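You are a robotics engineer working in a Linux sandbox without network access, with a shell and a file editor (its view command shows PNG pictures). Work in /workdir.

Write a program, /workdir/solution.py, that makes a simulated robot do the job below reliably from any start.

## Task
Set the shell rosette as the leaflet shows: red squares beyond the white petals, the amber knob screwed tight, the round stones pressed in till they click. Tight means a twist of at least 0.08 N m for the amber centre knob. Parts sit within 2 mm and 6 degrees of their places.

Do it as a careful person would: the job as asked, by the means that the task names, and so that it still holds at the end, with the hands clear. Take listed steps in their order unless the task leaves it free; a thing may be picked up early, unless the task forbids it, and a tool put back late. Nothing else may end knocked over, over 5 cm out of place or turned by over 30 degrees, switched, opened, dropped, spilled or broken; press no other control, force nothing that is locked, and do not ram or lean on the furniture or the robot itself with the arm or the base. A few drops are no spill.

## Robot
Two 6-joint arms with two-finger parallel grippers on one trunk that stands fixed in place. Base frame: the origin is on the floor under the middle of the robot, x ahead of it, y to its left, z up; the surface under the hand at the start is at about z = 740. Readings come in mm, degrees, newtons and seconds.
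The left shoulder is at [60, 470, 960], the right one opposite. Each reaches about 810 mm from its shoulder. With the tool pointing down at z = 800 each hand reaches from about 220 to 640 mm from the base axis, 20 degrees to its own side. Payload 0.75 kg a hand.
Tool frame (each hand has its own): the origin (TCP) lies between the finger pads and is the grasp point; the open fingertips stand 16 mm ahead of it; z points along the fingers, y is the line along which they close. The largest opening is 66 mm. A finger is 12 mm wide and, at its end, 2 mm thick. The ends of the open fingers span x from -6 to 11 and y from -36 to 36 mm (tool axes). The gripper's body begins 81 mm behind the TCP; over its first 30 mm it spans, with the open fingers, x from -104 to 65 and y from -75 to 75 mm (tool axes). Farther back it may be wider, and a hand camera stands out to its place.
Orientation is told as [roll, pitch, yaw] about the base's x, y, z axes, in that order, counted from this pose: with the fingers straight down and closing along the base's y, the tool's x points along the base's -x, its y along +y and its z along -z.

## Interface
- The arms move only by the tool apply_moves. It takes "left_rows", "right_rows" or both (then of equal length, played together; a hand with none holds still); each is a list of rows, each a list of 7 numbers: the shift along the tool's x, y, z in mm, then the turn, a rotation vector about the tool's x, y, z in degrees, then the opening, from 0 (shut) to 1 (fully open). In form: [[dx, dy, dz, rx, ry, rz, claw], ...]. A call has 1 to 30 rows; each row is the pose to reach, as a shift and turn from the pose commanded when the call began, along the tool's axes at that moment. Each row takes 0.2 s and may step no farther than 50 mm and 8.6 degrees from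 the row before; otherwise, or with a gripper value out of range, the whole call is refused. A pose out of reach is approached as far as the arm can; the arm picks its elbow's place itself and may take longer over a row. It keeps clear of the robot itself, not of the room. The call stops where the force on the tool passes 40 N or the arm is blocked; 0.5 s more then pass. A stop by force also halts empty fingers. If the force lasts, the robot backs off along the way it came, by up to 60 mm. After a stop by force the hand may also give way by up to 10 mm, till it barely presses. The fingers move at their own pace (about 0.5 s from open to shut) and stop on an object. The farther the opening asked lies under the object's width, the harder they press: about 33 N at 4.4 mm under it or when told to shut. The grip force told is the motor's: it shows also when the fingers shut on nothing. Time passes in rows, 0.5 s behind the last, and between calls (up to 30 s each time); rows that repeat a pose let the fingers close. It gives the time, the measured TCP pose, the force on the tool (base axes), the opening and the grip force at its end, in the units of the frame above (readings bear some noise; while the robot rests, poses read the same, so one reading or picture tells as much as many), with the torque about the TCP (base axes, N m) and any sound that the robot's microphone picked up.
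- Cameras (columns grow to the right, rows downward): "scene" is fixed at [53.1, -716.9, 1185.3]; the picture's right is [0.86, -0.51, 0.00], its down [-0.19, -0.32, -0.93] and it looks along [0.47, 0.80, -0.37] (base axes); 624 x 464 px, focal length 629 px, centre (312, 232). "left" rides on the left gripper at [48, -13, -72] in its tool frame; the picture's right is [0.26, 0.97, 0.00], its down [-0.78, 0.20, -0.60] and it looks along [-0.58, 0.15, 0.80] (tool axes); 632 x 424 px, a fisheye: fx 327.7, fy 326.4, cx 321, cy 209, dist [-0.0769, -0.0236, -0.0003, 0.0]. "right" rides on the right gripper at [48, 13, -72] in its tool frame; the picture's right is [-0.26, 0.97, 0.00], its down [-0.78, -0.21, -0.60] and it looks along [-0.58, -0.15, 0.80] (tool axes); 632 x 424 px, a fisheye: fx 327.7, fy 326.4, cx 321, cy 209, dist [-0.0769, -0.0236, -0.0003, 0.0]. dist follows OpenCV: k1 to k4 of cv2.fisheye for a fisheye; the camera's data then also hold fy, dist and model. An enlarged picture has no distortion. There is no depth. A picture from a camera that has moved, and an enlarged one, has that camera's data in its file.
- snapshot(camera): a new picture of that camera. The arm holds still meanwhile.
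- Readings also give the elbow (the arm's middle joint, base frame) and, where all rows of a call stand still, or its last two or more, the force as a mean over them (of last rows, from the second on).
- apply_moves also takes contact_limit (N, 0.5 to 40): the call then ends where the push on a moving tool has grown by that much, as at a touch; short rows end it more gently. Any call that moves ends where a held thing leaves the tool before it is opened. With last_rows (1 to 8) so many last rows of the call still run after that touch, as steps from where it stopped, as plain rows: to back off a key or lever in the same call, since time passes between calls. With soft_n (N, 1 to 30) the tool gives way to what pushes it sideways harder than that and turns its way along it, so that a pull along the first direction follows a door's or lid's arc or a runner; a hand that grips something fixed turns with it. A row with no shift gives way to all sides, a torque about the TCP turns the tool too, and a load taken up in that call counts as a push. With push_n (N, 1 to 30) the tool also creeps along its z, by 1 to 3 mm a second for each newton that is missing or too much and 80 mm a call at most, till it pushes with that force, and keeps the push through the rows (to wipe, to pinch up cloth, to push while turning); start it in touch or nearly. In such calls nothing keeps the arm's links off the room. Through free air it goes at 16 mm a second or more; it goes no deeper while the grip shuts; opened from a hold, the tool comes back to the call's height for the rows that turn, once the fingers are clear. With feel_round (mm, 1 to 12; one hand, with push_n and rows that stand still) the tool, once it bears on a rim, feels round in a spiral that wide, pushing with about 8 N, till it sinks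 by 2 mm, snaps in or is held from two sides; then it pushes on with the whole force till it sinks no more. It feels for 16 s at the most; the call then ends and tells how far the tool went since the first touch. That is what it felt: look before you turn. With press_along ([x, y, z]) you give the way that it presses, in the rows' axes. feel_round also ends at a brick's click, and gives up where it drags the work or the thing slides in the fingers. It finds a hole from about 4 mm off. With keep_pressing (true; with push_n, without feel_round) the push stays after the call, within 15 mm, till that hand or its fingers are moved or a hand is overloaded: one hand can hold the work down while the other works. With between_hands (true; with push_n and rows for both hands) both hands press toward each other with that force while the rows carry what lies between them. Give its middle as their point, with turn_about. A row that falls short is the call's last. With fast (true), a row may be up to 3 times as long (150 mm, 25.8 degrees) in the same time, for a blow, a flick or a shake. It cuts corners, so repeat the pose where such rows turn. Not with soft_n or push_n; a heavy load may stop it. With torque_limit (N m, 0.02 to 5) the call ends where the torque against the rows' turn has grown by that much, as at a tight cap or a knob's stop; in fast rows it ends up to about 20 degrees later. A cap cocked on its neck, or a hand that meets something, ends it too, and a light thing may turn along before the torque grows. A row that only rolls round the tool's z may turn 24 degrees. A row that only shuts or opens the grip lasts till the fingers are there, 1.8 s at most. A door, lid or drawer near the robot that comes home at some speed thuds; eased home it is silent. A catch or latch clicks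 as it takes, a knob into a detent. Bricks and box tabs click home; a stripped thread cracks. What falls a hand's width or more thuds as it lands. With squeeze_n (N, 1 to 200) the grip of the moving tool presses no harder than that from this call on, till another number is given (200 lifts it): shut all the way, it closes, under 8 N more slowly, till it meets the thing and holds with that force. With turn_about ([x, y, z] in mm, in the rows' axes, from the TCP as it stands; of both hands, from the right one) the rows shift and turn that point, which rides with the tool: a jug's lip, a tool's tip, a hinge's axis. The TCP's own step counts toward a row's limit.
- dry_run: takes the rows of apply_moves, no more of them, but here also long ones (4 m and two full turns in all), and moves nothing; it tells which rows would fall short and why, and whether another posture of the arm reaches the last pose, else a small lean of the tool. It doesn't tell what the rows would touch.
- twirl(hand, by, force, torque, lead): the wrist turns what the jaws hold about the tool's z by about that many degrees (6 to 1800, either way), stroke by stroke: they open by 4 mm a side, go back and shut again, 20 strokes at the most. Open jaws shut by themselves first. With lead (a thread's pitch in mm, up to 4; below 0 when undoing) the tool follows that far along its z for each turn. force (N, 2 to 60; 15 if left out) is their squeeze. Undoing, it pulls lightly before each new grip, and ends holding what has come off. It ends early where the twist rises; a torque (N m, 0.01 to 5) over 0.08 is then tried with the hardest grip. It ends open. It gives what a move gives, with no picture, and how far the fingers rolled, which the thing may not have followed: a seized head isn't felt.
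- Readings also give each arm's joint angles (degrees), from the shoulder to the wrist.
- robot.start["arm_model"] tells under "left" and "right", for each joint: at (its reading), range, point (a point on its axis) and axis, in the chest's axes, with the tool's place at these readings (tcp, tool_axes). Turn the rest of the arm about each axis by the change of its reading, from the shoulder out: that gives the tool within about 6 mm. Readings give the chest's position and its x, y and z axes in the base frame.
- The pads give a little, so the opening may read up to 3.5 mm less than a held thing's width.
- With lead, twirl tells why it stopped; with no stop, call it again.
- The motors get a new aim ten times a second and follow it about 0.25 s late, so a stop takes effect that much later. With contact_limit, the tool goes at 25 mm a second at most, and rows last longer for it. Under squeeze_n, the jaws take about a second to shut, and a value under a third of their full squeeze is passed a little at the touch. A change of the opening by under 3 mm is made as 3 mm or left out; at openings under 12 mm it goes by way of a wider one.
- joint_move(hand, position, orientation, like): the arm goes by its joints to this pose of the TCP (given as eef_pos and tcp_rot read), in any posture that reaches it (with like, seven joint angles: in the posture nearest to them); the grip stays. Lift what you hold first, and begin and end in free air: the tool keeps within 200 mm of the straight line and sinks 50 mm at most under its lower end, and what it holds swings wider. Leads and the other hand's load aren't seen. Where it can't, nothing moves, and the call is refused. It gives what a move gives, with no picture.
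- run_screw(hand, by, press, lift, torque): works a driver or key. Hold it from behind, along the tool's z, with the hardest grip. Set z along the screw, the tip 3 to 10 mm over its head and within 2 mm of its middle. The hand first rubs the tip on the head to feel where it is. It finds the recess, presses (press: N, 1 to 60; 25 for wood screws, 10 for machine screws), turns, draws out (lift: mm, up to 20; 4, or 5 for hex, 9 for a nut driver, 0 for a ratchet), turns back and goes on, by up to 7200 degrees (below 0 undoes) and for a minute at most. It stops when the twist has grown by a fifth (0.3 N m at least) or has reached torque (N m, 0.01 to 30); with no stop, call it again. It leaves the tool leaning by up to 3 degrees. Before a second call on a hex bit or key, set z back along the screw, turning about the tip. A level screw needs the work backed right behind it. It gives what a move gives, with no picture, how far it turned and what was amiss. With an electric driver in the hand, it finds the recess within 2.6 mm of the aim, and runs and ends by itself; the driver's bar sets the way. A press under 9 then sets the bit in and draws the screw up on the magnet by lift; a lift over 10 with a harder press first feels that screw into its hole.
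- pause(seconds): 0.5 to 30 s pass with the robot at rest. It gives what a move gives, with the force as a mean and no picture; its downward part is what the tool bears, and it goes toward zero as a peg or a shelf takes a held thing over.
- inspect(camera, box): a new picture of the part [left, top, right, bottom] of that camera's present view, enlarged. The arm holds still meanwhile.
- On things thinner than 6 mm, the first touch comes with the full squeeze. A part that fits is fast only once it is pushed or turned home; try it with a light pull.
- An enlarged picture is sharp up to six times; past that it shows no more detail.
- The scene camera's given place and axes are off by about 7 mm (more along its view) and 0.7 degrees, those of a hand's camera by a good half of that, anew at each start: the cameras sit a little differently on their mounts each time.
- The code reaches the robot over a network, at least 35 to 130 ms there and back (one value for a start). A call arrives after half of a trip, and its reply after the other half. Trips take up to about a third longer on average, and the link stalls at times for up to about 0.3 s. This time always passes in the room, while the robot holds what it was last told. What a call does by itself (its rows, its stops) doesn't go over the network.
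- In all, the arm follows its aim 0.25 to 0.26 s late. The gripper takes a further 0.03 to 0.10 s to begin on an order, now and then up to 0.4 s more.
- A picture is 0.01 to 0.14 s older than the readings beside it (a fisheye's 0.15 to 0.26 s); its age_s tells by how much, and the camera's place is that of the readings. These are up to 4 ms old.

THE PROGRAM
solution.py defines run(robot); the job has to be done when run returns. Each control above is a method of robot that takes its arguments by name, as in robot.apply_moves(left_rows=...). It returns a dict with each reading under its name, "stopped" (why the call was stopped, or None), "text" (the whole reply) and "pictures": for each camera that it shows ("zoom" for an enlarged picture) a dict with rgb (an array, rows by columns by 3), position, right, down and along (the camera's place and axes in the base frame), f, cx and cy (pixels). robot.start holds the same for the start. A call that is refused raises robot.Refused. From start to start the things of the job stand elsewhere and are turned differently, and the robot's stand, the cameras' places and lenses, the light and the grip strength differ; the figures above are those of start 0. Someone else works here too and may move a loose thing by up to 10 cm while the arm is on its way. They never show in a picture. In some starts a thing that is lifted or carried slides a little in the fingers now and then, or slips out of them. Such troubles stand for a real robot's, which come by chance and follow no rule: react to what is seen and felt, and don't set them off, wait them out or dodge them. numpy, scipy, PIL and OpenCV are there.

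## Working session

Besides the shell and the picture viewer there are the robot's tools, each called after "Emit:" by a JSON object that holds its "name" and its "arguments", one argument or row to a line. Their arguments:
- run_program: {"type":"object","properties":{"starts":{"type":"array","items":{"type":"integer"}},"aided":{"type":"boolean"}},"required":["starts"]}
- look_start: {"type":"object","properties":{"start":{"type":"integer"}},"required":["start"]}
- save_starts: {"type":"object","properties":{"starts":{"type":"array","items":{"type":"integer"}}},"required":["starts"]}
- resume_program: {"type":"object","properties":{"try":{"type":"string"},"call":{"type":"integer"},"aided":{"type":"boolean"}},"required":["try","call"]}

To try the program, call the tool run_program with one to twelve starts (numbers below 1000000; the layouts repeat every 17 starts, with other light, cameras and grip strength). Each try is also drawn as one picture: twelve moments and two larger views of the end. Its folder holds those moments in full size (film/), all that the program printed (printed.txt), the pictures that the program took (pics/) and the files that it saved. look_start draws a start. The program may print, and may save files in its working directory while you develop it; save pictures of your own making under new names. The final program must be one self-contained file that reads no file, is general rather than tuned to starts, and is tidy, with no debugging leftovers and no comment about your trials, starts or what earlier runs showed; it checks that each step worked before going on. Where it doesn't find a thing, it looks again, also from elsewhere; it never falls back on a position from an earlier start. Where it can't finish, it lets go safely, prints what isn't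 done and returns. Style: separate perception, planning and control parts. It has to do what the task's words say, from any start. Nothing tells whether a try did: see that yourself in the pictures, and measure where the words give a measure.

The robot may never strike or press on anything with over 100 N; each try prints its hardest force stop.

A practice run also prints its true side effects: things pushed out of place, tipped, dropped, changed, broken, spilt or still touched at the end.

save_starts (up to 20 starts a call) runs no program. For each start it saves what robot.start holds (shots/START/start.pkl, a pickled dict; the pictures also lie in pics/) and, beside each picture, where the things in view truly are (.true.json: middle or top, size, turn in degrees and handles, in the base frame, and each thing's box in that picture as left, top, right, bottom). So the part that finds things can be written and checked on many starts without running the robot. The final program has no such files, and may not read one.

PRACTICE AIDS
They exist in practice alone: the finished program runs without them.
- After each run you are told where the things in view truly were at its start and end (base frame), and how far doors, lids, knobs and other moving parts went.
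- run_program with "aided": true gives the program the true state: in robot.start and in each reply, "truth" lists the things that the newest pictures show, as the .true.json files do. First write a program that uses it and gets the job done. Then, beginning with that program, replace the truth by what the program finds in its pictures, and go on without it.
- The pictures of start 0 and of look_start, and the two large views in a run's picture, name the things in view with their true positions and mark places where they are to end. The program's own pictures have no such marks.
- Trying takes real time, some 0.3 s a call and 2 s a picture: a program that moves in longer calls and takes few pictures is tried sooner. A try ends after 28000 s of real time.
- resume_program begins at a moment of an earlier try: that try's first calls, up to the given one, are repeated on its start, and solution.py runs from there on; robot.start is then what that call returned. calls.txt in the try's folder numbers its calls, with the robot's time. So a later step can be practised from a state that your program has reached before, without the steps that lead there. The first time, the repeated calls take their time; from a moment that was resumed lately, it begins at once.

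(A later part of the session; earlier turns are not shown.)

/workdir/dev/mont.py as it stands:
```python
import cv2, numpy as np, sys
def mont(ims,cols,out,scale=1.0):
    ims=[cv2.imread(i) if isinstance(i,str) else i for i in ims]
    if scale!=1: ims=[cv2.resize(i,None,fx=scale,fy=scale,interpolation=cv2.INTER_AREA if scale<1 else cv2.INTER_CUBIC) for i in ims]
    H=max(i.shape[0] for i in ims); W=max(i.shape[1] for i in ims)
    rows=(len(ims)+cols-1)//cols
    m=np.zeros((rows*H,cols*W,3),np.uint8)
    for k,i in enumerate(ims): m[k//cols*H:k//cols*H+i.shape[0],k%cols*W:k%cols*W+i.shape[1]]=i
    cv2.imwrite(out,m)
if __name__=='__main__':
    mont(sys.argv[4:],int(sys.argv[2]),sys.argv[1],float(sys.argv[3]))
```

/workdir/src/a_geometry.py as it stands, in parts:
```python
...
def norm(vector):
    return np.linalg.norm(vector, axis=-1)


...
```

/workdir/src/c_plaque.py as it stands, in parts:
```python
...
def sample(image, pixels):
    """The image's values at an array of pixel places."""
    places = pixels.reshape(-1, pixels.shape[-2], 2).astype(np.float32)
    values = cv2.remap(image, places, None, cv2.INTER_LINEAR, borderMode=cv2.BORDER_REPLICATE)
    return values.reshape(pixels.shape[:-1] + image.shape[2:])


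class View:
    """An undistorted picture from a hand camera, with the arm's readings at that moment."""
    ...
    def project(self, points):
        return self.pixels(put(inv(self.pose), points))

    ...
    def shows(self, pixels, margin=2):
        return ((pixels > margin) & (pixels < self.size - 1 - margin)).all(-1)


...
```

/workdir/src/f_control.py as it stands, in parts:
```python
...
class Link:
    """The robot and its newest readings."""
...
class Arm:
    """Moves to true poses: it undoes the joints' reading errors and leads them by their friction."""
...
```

Emit:
{"name": "run_program", "arguments": {
  "starts": [0,8,1,14],
  "aided": true
}}

```text
start 0: the program ran to its end; ended at 335 s after 184 calls; force stops 0; side effects: none; picture: runs/009_start0/film.png
truly, at the start (base frame, mm): round plaque middle [480.0, 35.0, 764.0], turned -91.0 degrees; white shell petal middle [447.0, 304.0, 757.0], turned 28.0 degrees; red square stone middle [499.0, -203.0, 757.0], turned 156.0 degrees; pink shell petal middle [375.0, 183.0, 757.0], turned 178.0 degrees; blue square stone middle [390.0, -97.0, 757.0], turned -70.0 degrees; white shell petal middle [358.0, 278.0, 757.0], turned -176.0 degrees; red square stone middle [383.0, -266.0, 757.0], turned -121.0 degrees; pink shell petal middle [551.0, 190.0, 757.0], turned -59.0 degrees; blue square stone middle [553.0, -134.0, 757.0], turned -77.0 degrees; white shell petal middle [581.0, 249.0, 757.0], turned 47.0 degrees; red square stone middle [516.0, -313.0, 747.0], turned -7.0 degrees; pink shell petal middle [435.0, 211.0, 757.0], turned -24.0 degrees; blue square stone middle [462.0, -116.0, 757.0], turned 70.0 degrees; teal round stone middle [324.0, 237.0, 757.0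], turned -94.0 degrees; teal round stone middle [321.0, 150.0, 757.0], turned -91.0 degrees; teal round stone middle [289.0, 108.0, 757.0], turned 10.0 degrees
truly, at the end (base frame, mm): round plaque middle [405.0, 43.0, 764.0], turned -89.0 degrees; white shell petal middle [447.0, 304.0, 757.0], turned 28.0 degrees; red square stone middle [499.0, -203.0, 757.0], turned 156.0 degrees; pink shell petal middle [375.0, 183.0, 757.0], turned 178.0 degrees; blue square stone middle [390.0, -97.0, 757.0], turned -70.0 degrees; white shell petal middle [358.0, 278.0, 757.0], turned -176.0 degrees; red square stone middle [383.0, -266.0, 757.0], turned -121.0 degrees; pink shell petal middle [551.0, 190.0, 757.0], turned -59.0 degrees; blue square stone middle [552.0, -134.0, 757.0], turned -77.0 degrees; white shell petal middle [581.0, 249.0, 757.0], turned 47.0 degrees; red square stone middle [516.0, -313.0, 747.0], turned -7.0 degrees; pink shell petal middle [434.0, 211.0, 757.0], turned -24.0 degrees; blue square stone middle [462.0, -116.0, 757.0], turned 70.0 degrees; teal round stone middle [324.0, 237.0, 757.0], turned -94.0 degrees; teal round stone middle [321.0, 150.0, 757.0], turned -91.0 degrees; teal round stone middle [288.0, 108.0, 757.0], turned 10.0 degrees
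left 6 [-0.08  0.02  0.17  0.05 -0.08 -0.13]
left 7 [-0.17 -0.35 -0.03 -0.13  0.22  0.07]
right 2 not seen
right 3 not seen
right 4 not seen
right 5 not seen
right 6 not seen
right 7 not seen
left [ 0.16 -0.08  0.24  0.61  0.39  0.55  0.27 -3.74 -3.15  0.07  0.17  0.06  0.69 -2.92 -5.43]
right [ 1.89  0.12 -0.06 -5.88 -0.39  1.54 -8.55 -3.85 11.36 -0.09 -0.04  0.06 -0.69  2.92 -4.75]
plaque [480.58  34.68 770.  ] -0.3378206930872488 [480.0, 35.0, 764.0] -91.0
(np.int32(272), array([ 243.99, -161.93,  765.  ])) 141.27507781982422

start 8: the program crashed; ended at 145 s after 80 calls; force stops 0; side effects: none; picture: runs/009_start8/film.png
truly, at the start (base frame, mm): round plaque middle [526.0, 67.0, 764.0], turned -85.0 degrees; white shell petal middle [482.0, 367.0, 757.0], turned -73.0 degrees; red square stone middle [567.0, -198.0, 757.0], turned 70.0 degrees; pink shell petal middle [420.0, 238.0, 757.0], turned -5.0 degrees; blue square stone middle [419.0, -156.0, 757.0], turned 109.0 degrees; white shell petal middle [363.0, 296.0, 757.0], turned -172.0 degrees; red square stone middle [478.0, -170.0, 757.0], turned 8.0 degrees; pink shell petal middle [641.0, 250.0, 751.0], turned 97.0 degrees; blue square stone middle [610.0, -86.0, 757.0], turned 149.0 degrees; white shell petal middle [542.0, 409.0, 747.0], turned 0.0 degrees; red square stone middle [610.0, -200.0, 757.0], turned 133.0 degrees; pink shell petal middle [491.0, 267.0, 757.0], turned 6.0 degrees; blue square stone middle [523.0, -114.0, 757.0], turned -86.0 degrees; teal round stone middle [331.0, 240.0, 757.0], turned 78.0 degrees; teal round stone middle [322.0, 192.0, 757.0], turned -2.0 degrees; teal round stone middle [362.0, 108.0, 757.0], turned -85.0 degrees
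truly, at the end (base frame, mm): round plaque middle [508.0, 125.0, 764.0], turned -85.0 degrees; white shell petal middle [482.0, 368.0, 757.0], turned -73.0 degrees; red square stone middle [567.0, -198.0, 757.0], turned 70.0 degrees; pink shell petal middle [420.0, 238.0, 757.0], turned -5.0 degrees; blue square stone middle [419.0, -156.0, 757.0], turned 109.0 degrees; white shell petal middle [363.0, 296.0, 757.0], turned -172.0 degrees; red square stone middle [478.0, -170.0, 757.0], turned 8.0 degrees; pink shell petal middle [641.0, 250.0, 751.0], turned 97.0 degrees; blue square stone middle [610.0, -86.0, 757.0], turned 149.0 degrees; white shell petal middle [542.0, 409.0, 747.0], turned 0.0 degrees; red square stone middle [610.0, -200.0, 757.0], turned 133.0 degrees; pink shell petal middle [491.0, 267.0, 757.0], turned 6.0 degrees; blue square stone middle [523.0, -114.0, 757.0], turned -86.0 degrees; teal round stone middle [331.0, 240.0, 757.0], turned 78.0 degrees; teal round stone middle [322.0, 192.0, 757.0], turned -2.0 degrees; teal round stone middle [362.0, 109.0, 757.0], turned -85.0 degrees
left 6 [-0.03  0.47  0.02  0.1  -0.02 -0.06]
left 7 [ 0.34  0.13  0.05  0.02 -0.02  0.03]
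right 4 not seen
right 5 not seen
right 6 not seen
right 7 not seen
left [ 0.28 -0.08  0.4  -0.34  1.34  0.63  5.2  -3.12 -7.34 -0.28  0.18  0.04  0.1   0.06 -4.02]
right [-0.02  0.25 -0.34 -0.17  2.36 -0.92  3.86 -2.18 -1.73 -0.21 -0.18  0.01 -0.1  -0.06 -4.5 ]
plaque [519.87  67.61 770.  ] 5.161788443343098 [526.0, 67.0, 764.0] -85.0
Traceback (most recent call last):
  File "solution.py", line 41, in run
    i=np.argmax(steep) if not used else np.argmax(np.min([norm(dirs-u) for u in used],0)-norm(q-arm.joints())/2000)
      ~~~~~~~~~^^^^^^^
ValueError: attempt to get argmax of an empty sequence

start 1: the program crashed; ended at 130 s after 76 calls; force stops 0; side effects: none; picture: runs/009_start1/film.png
truly, at the start (base frame, mm): round plaque middle [530.0, -23.0, 764.0], turned -90.0 degrees; white shell petal middle [515.0, 232.0, 757.0], turned 5.0 degrees; red square stone middle [505.0, -245.0, 757.0], turned 140.0 degrees; pink shell petal middle [455.0, 139.0, 757.0], turned -115.0 degrees; blue square stone middle [468.0, -226.0, 757.0], turned 100.0 degrees; white shell petal middle [440.0, 232.0, 757.0], turned 10.0 degrees; red square stone middle [435.0, -360.0, 747.0], turned 162.0 degrees; pink shell petal middle [621.0, 124.0, 757.0], turned -30.0 degrees; blue square stone middle [584.0, -181.0, 757.0], turned 90.0 degrees; white shell petal middle [594.0, 205.0, 757.0], turned -29.0 degrees; red square stone middle [614.0, -296.0, 757.0], turned 45.0 degrees; pink shell petal middle [515.0, 157.0, 757.0], turned 175.0 degrees; blue square stone middle [510.0, -203.0, 757.0], turned -91.0 degrees; teal round stone middle [393.0, 104.0, 757.0], turned 167.0 degrees; teal round stone middle [300.0, 66.0, 747.0], turned -107.0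 degrees; teal round stone middle [314.0, 23.0, 750.0], turned 87.0 degrees
truly, at the end (base frame, mm): round plaque middle [530.0, -23.0, 764.0], turned -90.0 degrees; white shell petal middle [515.0, 232.0, 757.0], turned 5.0 degrees; red square stone middle [505.0, -245.0, 757.0], turned 140.0 degrees; pink shell petal middle [455.0, 139.0, 757.0], turned -115.0 degrees; blue square stone middle [468.0, -226.0, 757.0], turned 100.0 degrees; white shell petal middle [440.0, 232.0, 757.0], turned 10.0 degrees; red square stone middle [435.0, -360.0, 747.0], turned 162.0 degrees; pink shell petal middle [621.0, 124.0, 757.0], turned -30.0 degrees; blue square stone middle [584.0, -181.0, 757.0], turned 90.0 degrees; white shell petal middle [594.0, 205.0, 757.0], turned -29.0 degrees; red square stone middle [614.0, -296.0, 757.0], turned 45.0 degrees; pink shell petal middle [515.0, 157.0, 757.0], turned 175.0 degrees; blue square stone middle [510.0, -203.0, 757.0], turned -91.0 degrees; teal round stone middle [393.0, 104.0, 757.0], turned 167.0 degrees; teal round stone middle [300.0, 66.0, 747.0], turned -107.0 degrees; teal round stone middle [314.0, 23.0, 750.0], turned 87.0 degrees
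left 6 [-0.01 -0.65 -0.04  0.04 -0.09  0.  ]
left 7 [ 0.51  0.33  0.29 -0.22  0.15  0.52]
right 6 [-0.18  0.43  0.   -0.01 -0.15 -0.01]
right 7 [-0.02  0.15 -0.09  0.07 -0.15 -0.02]
left [ 0.05 -0.   -0.06 -0.43 -2.08  0.74 -0.77  1.42 -2.18  0.09 -0.24  0.01 -0.2   1.44 -5.82]
right [-0.69  0.03 -0.43  2.23 -0.74  3.5  -0.83  1.83  1.01  0.15  0.32  0.05  0.2  -1.44 -5.74]
plaque [535.16 -22.81 770.  ] -0.19762479156369273 [530.0, -23.0, 764.0] -90.0
Traceback (most recent call last):
  File "solution.py", line 41, in run
    i=np.argmax(steep) if not used else np.argmax(np.min([norm(dirs-u) for u in used],0)-norm(q-arm.joints())/2000)
      ~~~~~~~~~^^^^^^^
ValueError: attempt to get argmax of an empty sequence

start 14: the program crashed; ended at 242 s after 148 calls; force stops 0; side effects: none; picture: runs/009_start14/film.png
truly, at the start (base frame, mm): round plaque middle [530.0, 77.0, 764.0], turned -90.0 degrees; white shell petal middle [516.0, 356.0, 757.0], turned 76.0 degrees; red square stone middle [510.0, -168.0, 757.0], turned -84.0 degrees; pink shell petal middle [440.0, 257.0, 757.0], turned -10.0 degrees; blue square stone middle [403.0, -81.0, 757.0], turned 116.0 degrees; white shell petal middle [440.0, 332.0, 757.0], turned 10.0 degrees; red square stone middle [460.0, -198.0, 757.0], turned 117.0 degrees; pink shell petal middle [659.0, 247.0, 754.0], turned -38.0 degrees; blue square stone middle [623.0, -93.0, 757.0], turned -134.0 degrees; white shell petal middle [603.0, 309.0, 757.0], turned -39.0 degrees; red square stone middle [628.0, -255.0, 749.0], turned 37.0 degrees; pink shell petal middle [515.0, 257.0, 757.0], turned 175.0 degrees; blue square stone middle [561.0, -146.0, 757.0], turned 174.0 degrees; teal round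 stone middle [352.0, 272.0, 757.0], turned 26.0 degrees; teal round stone middle [351.0, 206.0, 757.0], turned 15.0 degrees; teal round stone middle [346.0, 148.0, 757.0], turned 24.0 degrees
truly, at the end (base frame, mm): round plaque middle [530.0, 77.0, 764.0], turned -90.0 degrees; white shell petal middle [516.0, 356.0, 757.0], turned 76.0 degrees; red square stone middle [510.0, -168.0, 757.0], turned -84.0 degrees; pink shell petal middle [440.0, 257.0, 757.0], turned -10.0 degrees; blue square stone middle [403.0, -81.0, 757.0], turned 116.0 degrees; white shell petal middle [440.0, 332.0, 757.0], turned 10.0 degrees; red square stone middle [460.0, -198.0, 757.0], turned 117.0 degrees; pink shell petal middle [659.0, 247.0, 754.0], turned -38.0 degrees; blue square stone middle [623.0, -93.0, 757.0], turned -134.0 degrees; white shell petal middle [603.0, 309.0, 757.0], turned -39.0 degrees; red square stone middle [628.0, -255.0, 749.0], turned 37.0 degrees; pink shell petal middle [515.0, 257.0, 757.0], turned 175.0 degrees; blue square stone middle [561.0, -146.0, 757.0], turned 174.0 degrees; teal round stone middle [352.0, 272.0, 757.0], turned 26.0 degrees; teal round stone middle [351.0, 206.0, 757.0], turned 15.0 degrees; teal round stone middle [346.0, 148.0, 757.0], turned 24.0 degrees
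left 6 [-0.28  0.08 -0.32  0.02 -0.03 -0.08]
left 7 [ 0.22 -0.31 -0.06 -0.16  0.13  0.05]
right 6 [-0.42 -0.17 -0.44  0.09  0.21 -0.27]
right 7 [ 0.12  0.02 -0.19  0.04 -0.    0.09]
left [ 0.13 -0.04  0.17 -0.48  0.6   1.18  0.61  2.94  0.27 -0.31 -0.11 -0.    0.11 -0.02 -4.21]
right [ 0.17  0.51 -0.78 -1.    2.47  0.96 -0.18  4.89  0.25 -0.28  0.02 -0.03 -0.11  0.02 -5.61]
plaque [525.99  75.73 770.  ] -0.21244109970666764 [530.0, 77.0, 764.0] -90.0
Traceback (most recent call last):
  File "solution.py", line 41, in run
    i=np.argmax(steep) if not used else np.argmax(np.min([norm(dirs-u) for u in used],0)-norm(q-arm.joints())/2000)
      ~~~~~~~~~^^^^^^^
ValueError: attempt to get argmax of an empty sequence
```

```bash
cd /workdir; cat > dev/load.py <<'E'
import sys; sys.path[:0]=['/workdir/src','/workdir/dev']
from f_control import *
import pickle
from mont import mont
np.set_printoptions(precision=2,suppress=True,linewidth=170)
class FakeRobot:
    def __init__(s,st): s.start=st
def load(run):
    """returns arms, log, notes, and a function giving the View of log entry k"""
    log,notes=pickle.load(open(f'/workdir/runs/{run}/log.pkl','rb'))
    link=Link(FakeRobot(log[0][2])); arms={h:Arm(link,h) for h in ('left','right')}
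    cal=[kw for k,t,kw in notes if t=='cal']
    if cal:
        for a,e in zip(arms.values(),cal[-1]['errors']): a.errors=e
    def view(k):
        j=k
        while 'left_eef_pos' not in log[j][2]: j-=1
        link.state=log[j][2]; return View(log[k][2]['pictures']['zoom'],arms[log[k][1]['camera']])
    return arms,log,notes,view
def bgr(v): return np.ascontiguousarray(v.rgb[...,::-1].astype(np.uint8))
E
python3 - <<'E'
import sys; sys.path[:0]=['/workdir/dev']
from load import *
ims=[]
for run in ('009_start0','009_start14'):
    arms,log,notes,view=load(run)
    P=[(k,kw['name']) for k,t,kw in notes if t=='part']; print(run,[(k,n[:6]) for k,n in P][::5])
    ims+=[bgr(view(k)) for k,n in P]
mont(ims,10,'tmp/a.png',0.27)
E
```

```text
009_start0 [(81, 'teal r'), (93, 'white '), (105, 'pink s'), (143, 'red sq'), (155, 'blue s'), (168, 'knob'), (181, 'knob')]
009_start14 [(79, 'pink s'), (91, 'teal r'), (103, 'white '), (115, 'pink s')]
```

View /workdir/tmp/a.png

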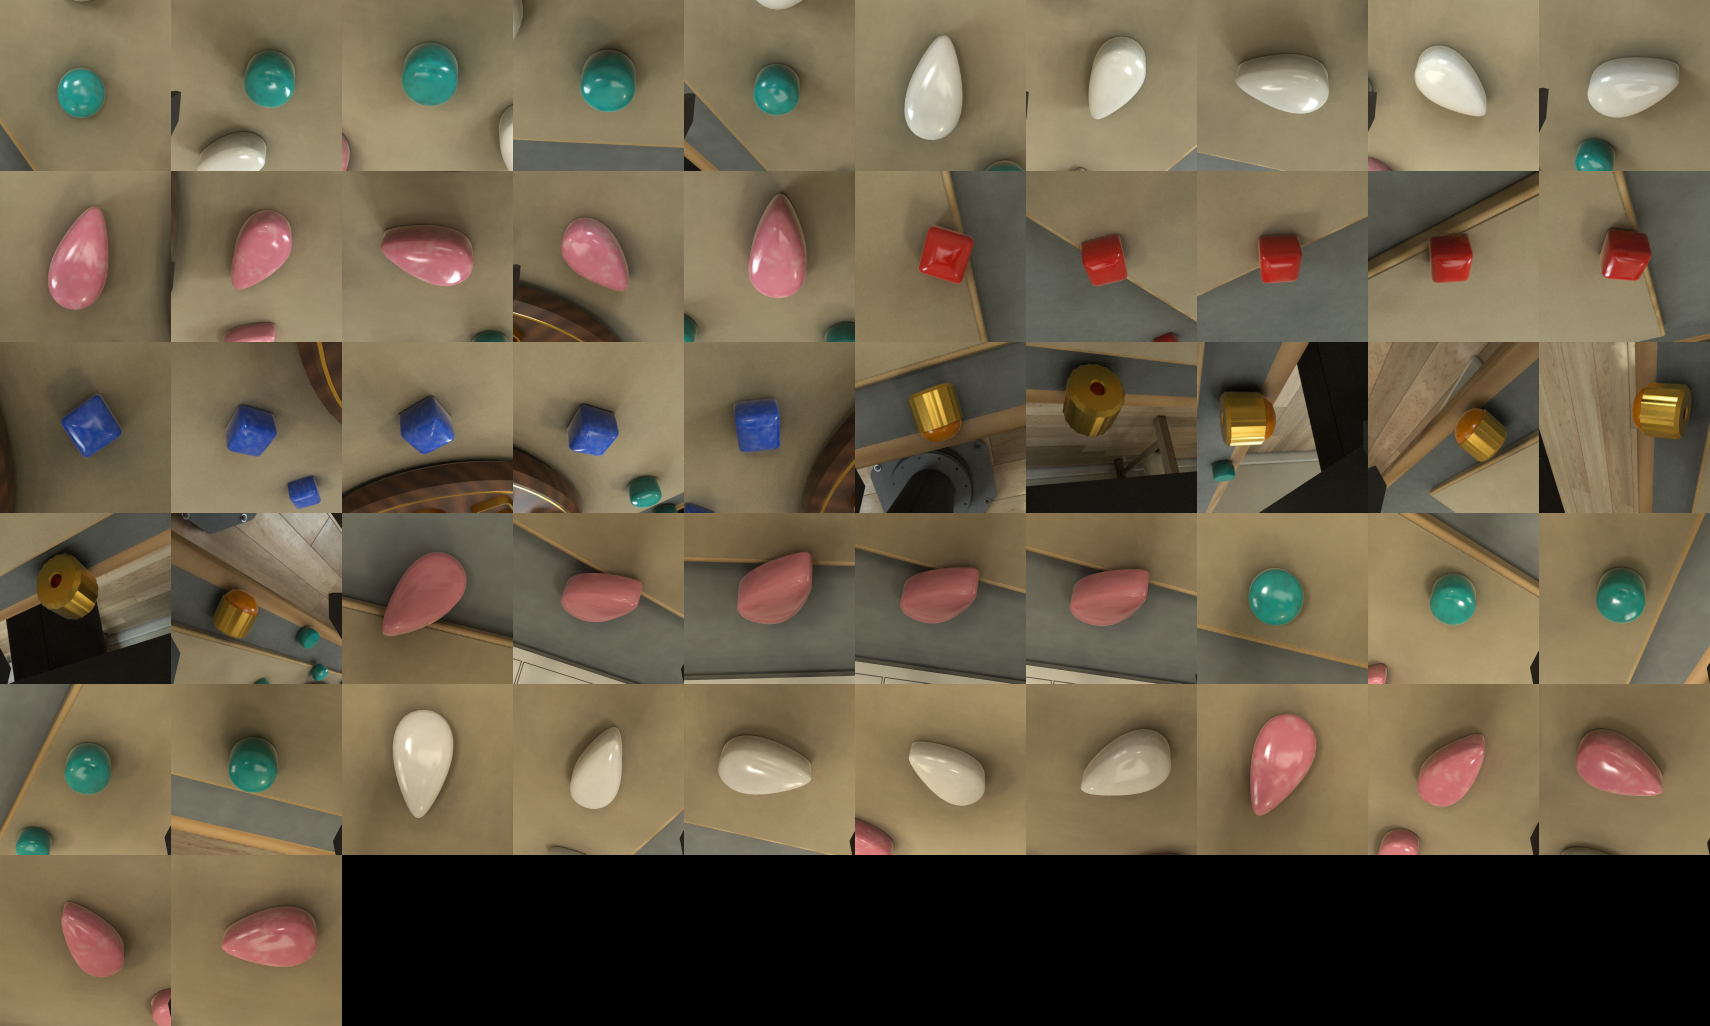

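```bash
cd /workdir; python3 - <<'E'
import sys; sys.path[:0]=['/workdir/dev']
from load import *
ims=[]
for run in ('009_start0','009_start14'):
    arms,log,notes,view=load(run)
    P=[(k,kw['name']) for k,t,kw in notes if t=='part']
    ims+=[bgr(view(k)) for k,n in P]
mont([ims[i][116:516,116:516] for i in (0,2,7,12,15,18,22,25,26,27,32,45)],4,'tmp/a.png',1)
E
```

```text
(no output)
```

View /workdir/tmp/a.png

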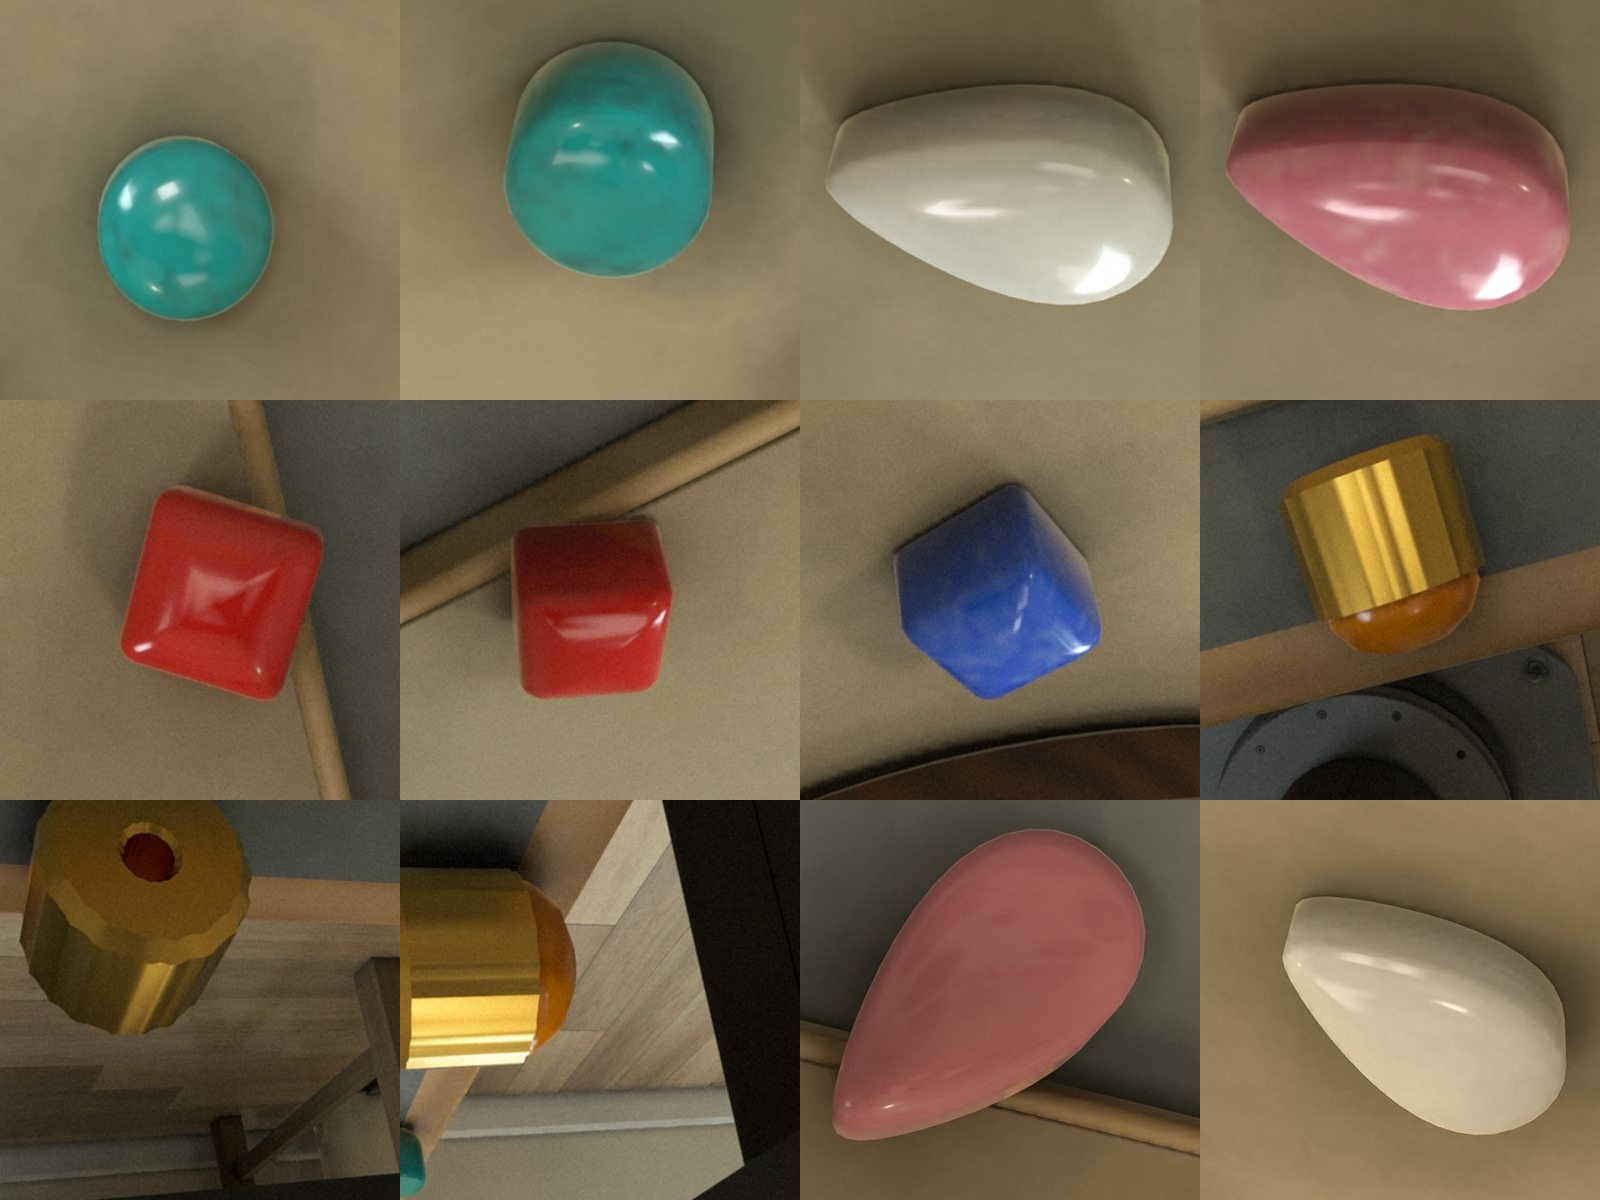

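```bash
cd /workdir; python3 - <<'E'
import sys; sys.path[:0]=['/workdir/dev']
from load import *
ims=[]
for run,h in (('009_start0','left'),('009_start1','left'),('009_start14','left'),('009_start14','right')):
    arms,log,notes,view=load(run)
    V=[view(k) for k,t,kw in notes if t=='finger' and log[k][1]['camera']==h]
    for v in (V[0],V[3],V[5]):
        im=cv2.convertScaleAbs(bgr(v),alpha=1.8)
        for s in (-1,1):
            for x in (-6,0,6):
                for z in (16,0):
                    p=v.project(put(v.tool,[x,s*v.gap/2,z])); cv2.circle(im,(int(p[0]),int(p[1])),3,(0,0,255),-1)
        ims.append(im)
mont([ims[i] for i in (0,3,6,9,1,4,7,10,2,5,8,11)],4,'tmp/a.png',0.65)
E
```

```text
(no output)
```

View /workdir/tmp/a.png

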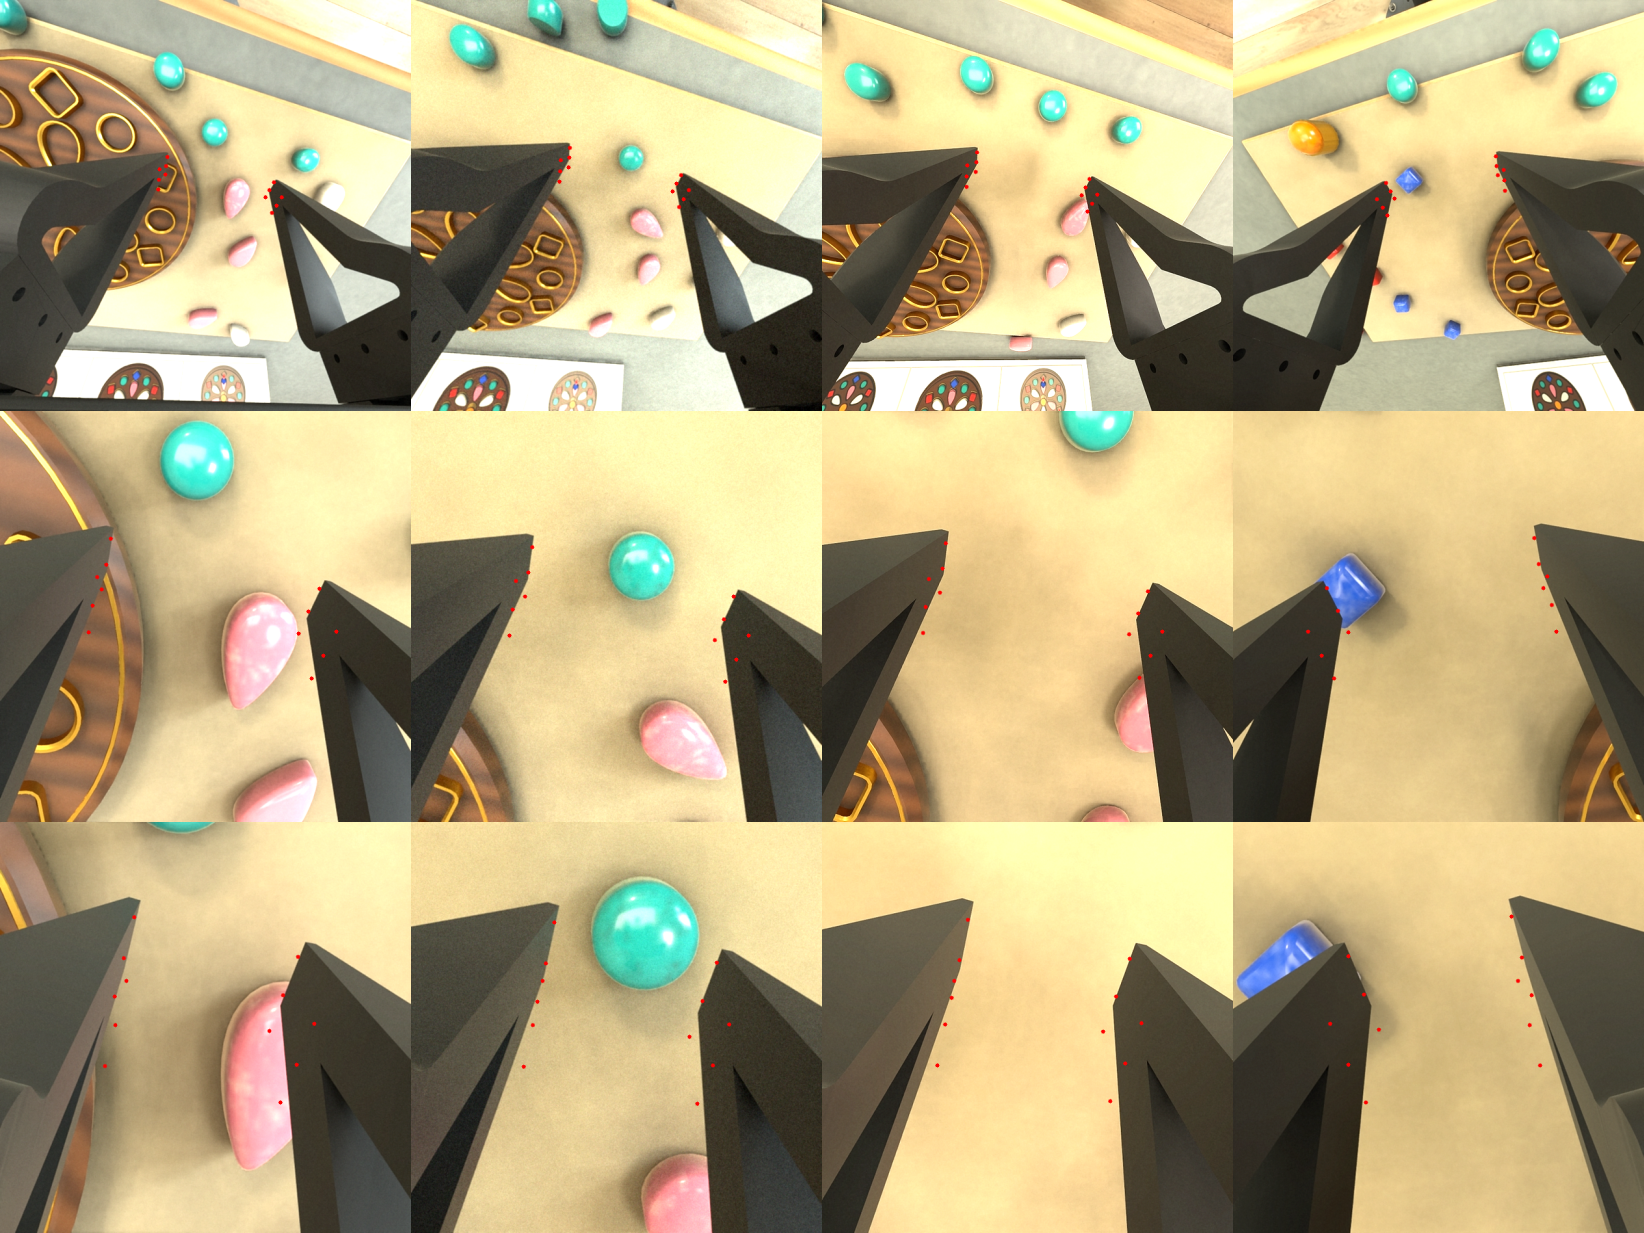

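```bash
cd /workdir; cat > tmp/t.py <<'E'
import sys; sys.path[:0]=['/workdir/dev']
from load import *
V=[]
for run,h in (('009_start0','left'),('009_start1','left'),('009_start14','left'),('009_start14','right')):
    arms,log,notes,view=load(run)
    V+=[view(k) for k,t,kw in notes if t=='finger' and log[k][1]['camera']==h]
xs=np.arange(-40,35,.5); ys=np.arange(-3,50,.5); ims=[]
for z in (17,16,15,12,8,0,-10,-20,-30,-40,-50,-60):
    X,Y=np.meshgrid(xs,ys); bad=np.zeros(X.shape); n=np.zeros(X.shape)
    for v in V:
        g=cv2.GaussianBlur(v.rgb,(0,0),1); light=((g.max(-1)>85)&(np.ptp(g,axis=-1)>18)).astype(np.float32)
        for s in (-1,1):
            p=v.project(put(v.tool,np.stack([X,s*(Y+v.gap/2),0*X+z],-1))); ok=v.shows(p); bad+=sample(light,p)*ok; n+=ok
    im=np.clip(255-bad*40,0,255).astype(np.uint8); im=cv2.cvtColor(cv2.resize(im,None,fx=2.5,fy=2.5),cv2.COLOR_GRAY2BGR)
    for x in range(-40,35,10): im[:,int((x+40)*5)]=(0,0,255) if x==0 else (255,120,0)
    for y in range(0,50,10): im[int((y+3)*5)]=(255,120,0)
    cv2.putText(im,str(z),(5,250),0,.8,(0,255,0),2); ims.append(im)
mont(ims,4,'tmp/a.png')
E
python3 tmp/t.py
```

```text
(no output)
```

View /workdir/tmp/a.png

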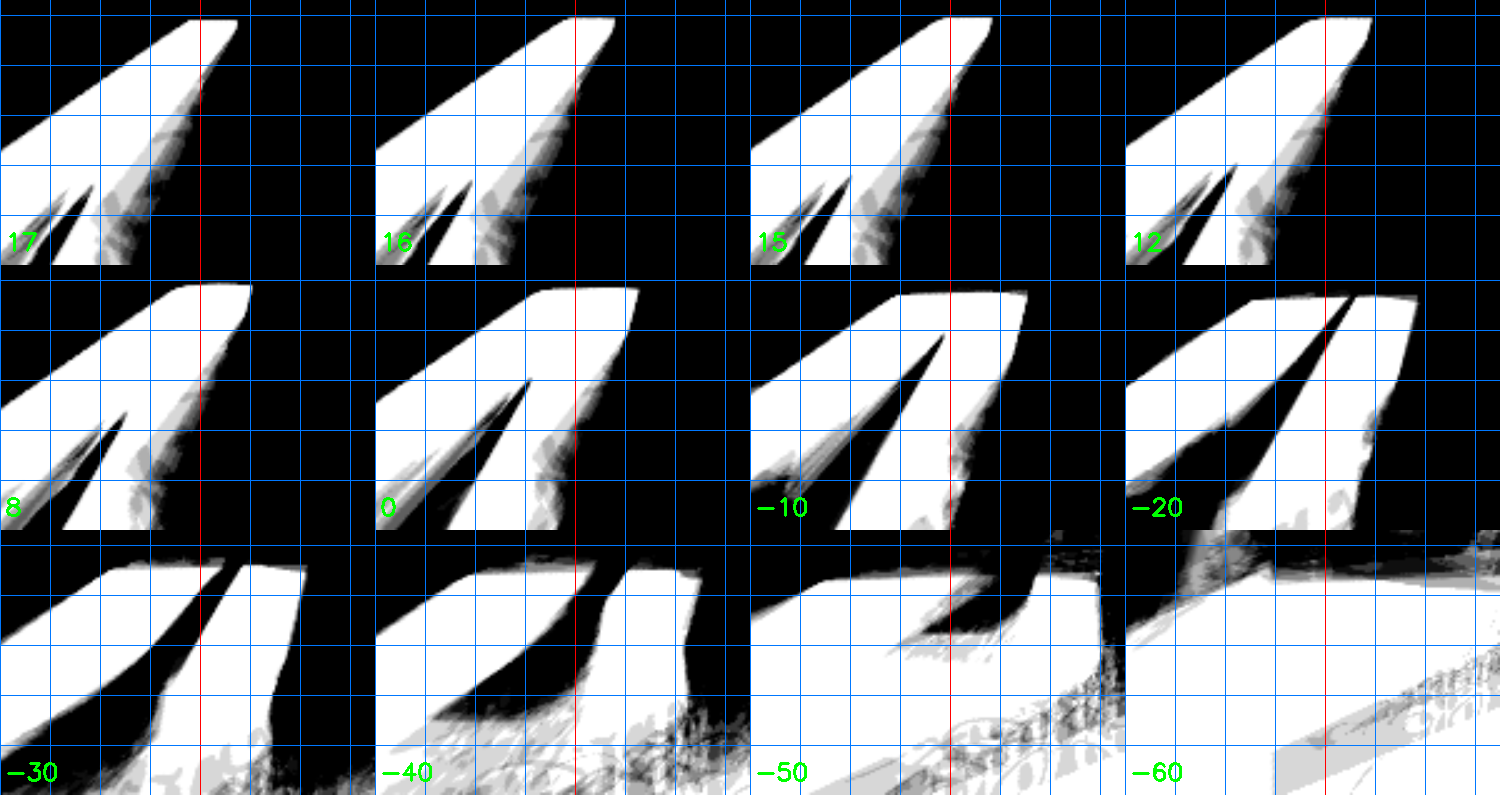

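```bash
cd /workdir; cat > tmp/t.py <<'E'
import sys; sys.path[:0]=['/workdir/dev']
from load import *
import json,glob
from collections import defaultdict
S=defaultdict(list); mats=[]
def proj(p,P):
    l=(P-p['position'])@np.array([p['right'],p['down'],p['along']]).T
    if 'dist' not in p: return np.array([p['cx'],p['cy']])+p['f']*l[...,:2]/l[...,2:]
    r=norm(l[...,:2]); a=np.arctan2(r,l[...,2]); b=a*np.polyval(np.r_[p['dist'][::-1],1],a*a)
    return np.array([p['cx'],p['cy']])+p['f']*l[...,:2]*(b/r)[...,None]
for i in range(17):
    s=pickle.load(open(f'shots/{i}/start.pkl','rb'))
    for cam in ('left','right','scene'):
        p=s['pictures'][cam]; im=p['rgb'].astype(np.float32); T=json.load(open(glob.glob(f'shots/{i}/pics/*{cam}.true.json')[0]))['things']
        ring=[];cols=[]
        for t in T:
            if 'plaque' in t['name']: continue
            l,u,r,b=t['box']; cx,cy=(l+r)//2,(u+b)//2
            if min(l,u)<6 or r>610 or b>415 or r-l<10 or b-u<10: continue
            c=np.median(im[cy-2:cy+3,cx-2:cx+3].reshape(-1,3),0)
            if c.max()>50: cols.append((t['name'].split()[0],c))
            if t['centre'][2]==757: ring+=[im[u-4,l-4],im[u-4,r+4],im[b+4,l-4],im[b+4,r+4]]
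        if len(ring)<12: continue
        m=np.median(ring,0); mats.append(m)
        for n,c in cols:
            d=np.log(c+10)-np.log(m+10); S[n].append([d[0]-d[1],d[2]-d[1],d.max()])
print(np.percentile(mats,[0,10,50,90,100],axis=0).T); L=np.log(np.array(mats)+10); print(np.percentile(np.c_[L[:,0]-L[:,1],L[:,2]-L[:,1]],[0,10,50,90,100],axis=0).T)
for n,a in S.items(): print(n,len(a),*np.percentile(a,[3,15,50,85,97],axis=0).T)
ims=[]
for run in ('009_start0','009_start1','009_start14','009_start8'):
    arms,log,notes,view=load(run)
    ims+=[bgr(view(k)) for k,t,kw in notes if t=='survey']
mont(ims,6,'tmp/a.png',0.45)
E
python3 tmp/t.py
```

```text
Traceback (most recent call last):
  File "/workdir/tmp/t.py", line 18, in <module>
    l,u,r,b=t['box']; cx,cy=(l+r)//2,(u+b)//2
            ~^^^^^^^
KeyError: 'box'
```

View /workdir/tmp/a.png

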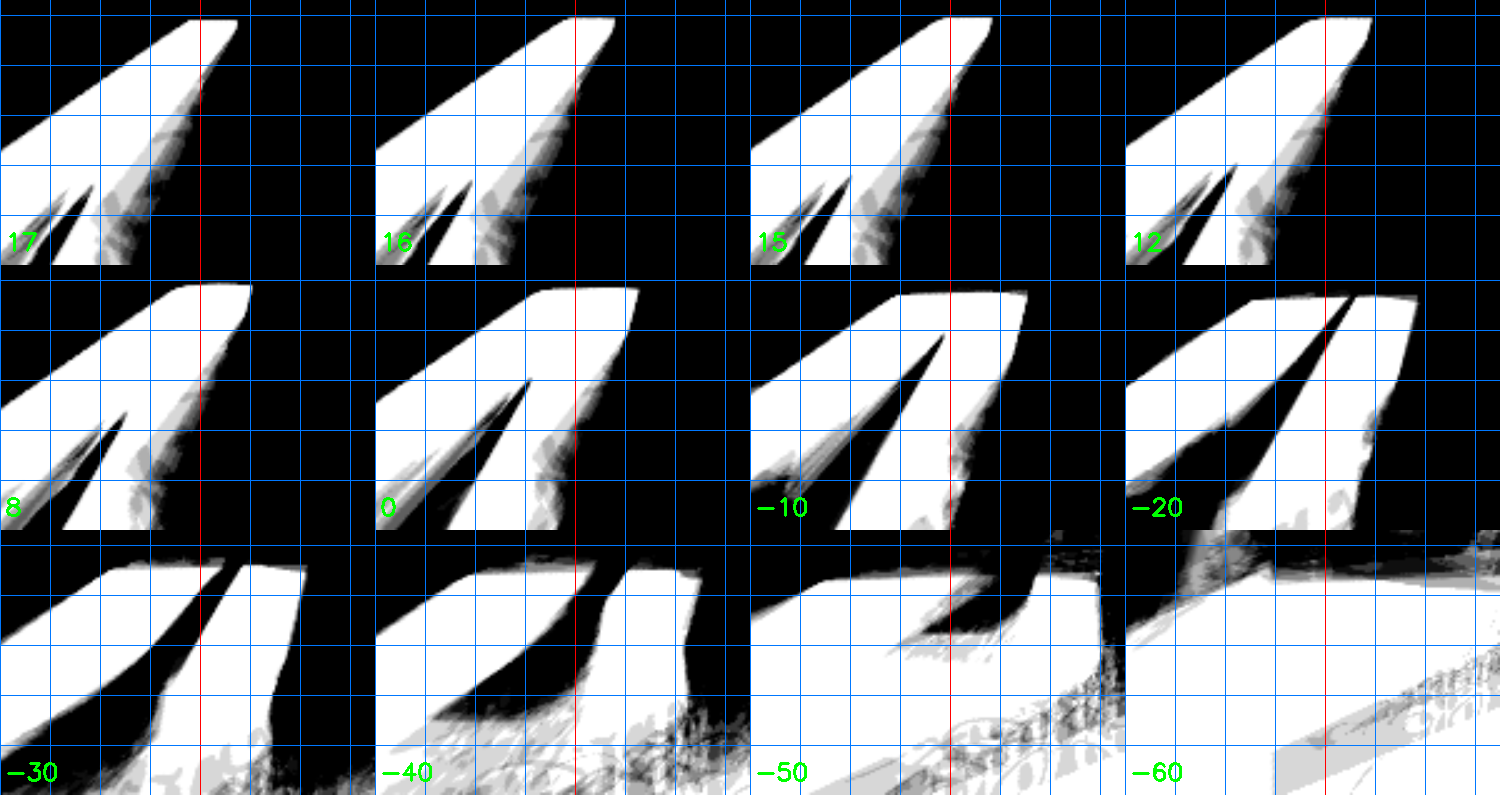

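```bash
cd /workdir; sed -i "s/if 'plaque' in t\['name'\]: continue/if 'plaque' in t['name'] or 'box' not in t: continue/" tmp/t.py; python3 tmp/t.py
```

```text
[[111.5  123.3  147.75 174.65 195.5 ]
 [ 98.   110.2  131.5  152.15 163.  ]
 [ 68.    78.45  98.75 111.6  115.  ]]
[[ 0.03  0.05  0.11  0.15  0.2 ]
 [-0.4  -0.33 -0.28 -0.22 -0.17]]
white 84 [-0.15 -0.08 -0.07 -0.03  0.  ] [0.01 0.05 0.15 0.18 0.21] [-0.24 -0.03  0.54  0.66  0.7 ]
red 111 [0.67 0.81 0.93 1.04 1.12] [-0.09 -0.05  0.08  0.13  0.16] [-0.49 -0.26  0.14  0.27  0.31]
pink 121 [0.22 0.28 0.34 0.4  0.43] [0.14 0.22 0.27 0.29 0.3 ] [-0.23 -0.03  0.32  0.37  0.39]
blue 119 [-0.42 -0.39 -0.34 -0.31 -0.27] [0.68 0.72 0.77 0.82 0.85] [-0.22 -0.13  0.46  0.56  0.62]
teal 112 [-0.94 -0.89 -0.77 -0.66 -0.6 ] [0.01 0.07 0.16 0.18 0.19] [-0.58 -0.36  0.25  0.37  0.41]
```

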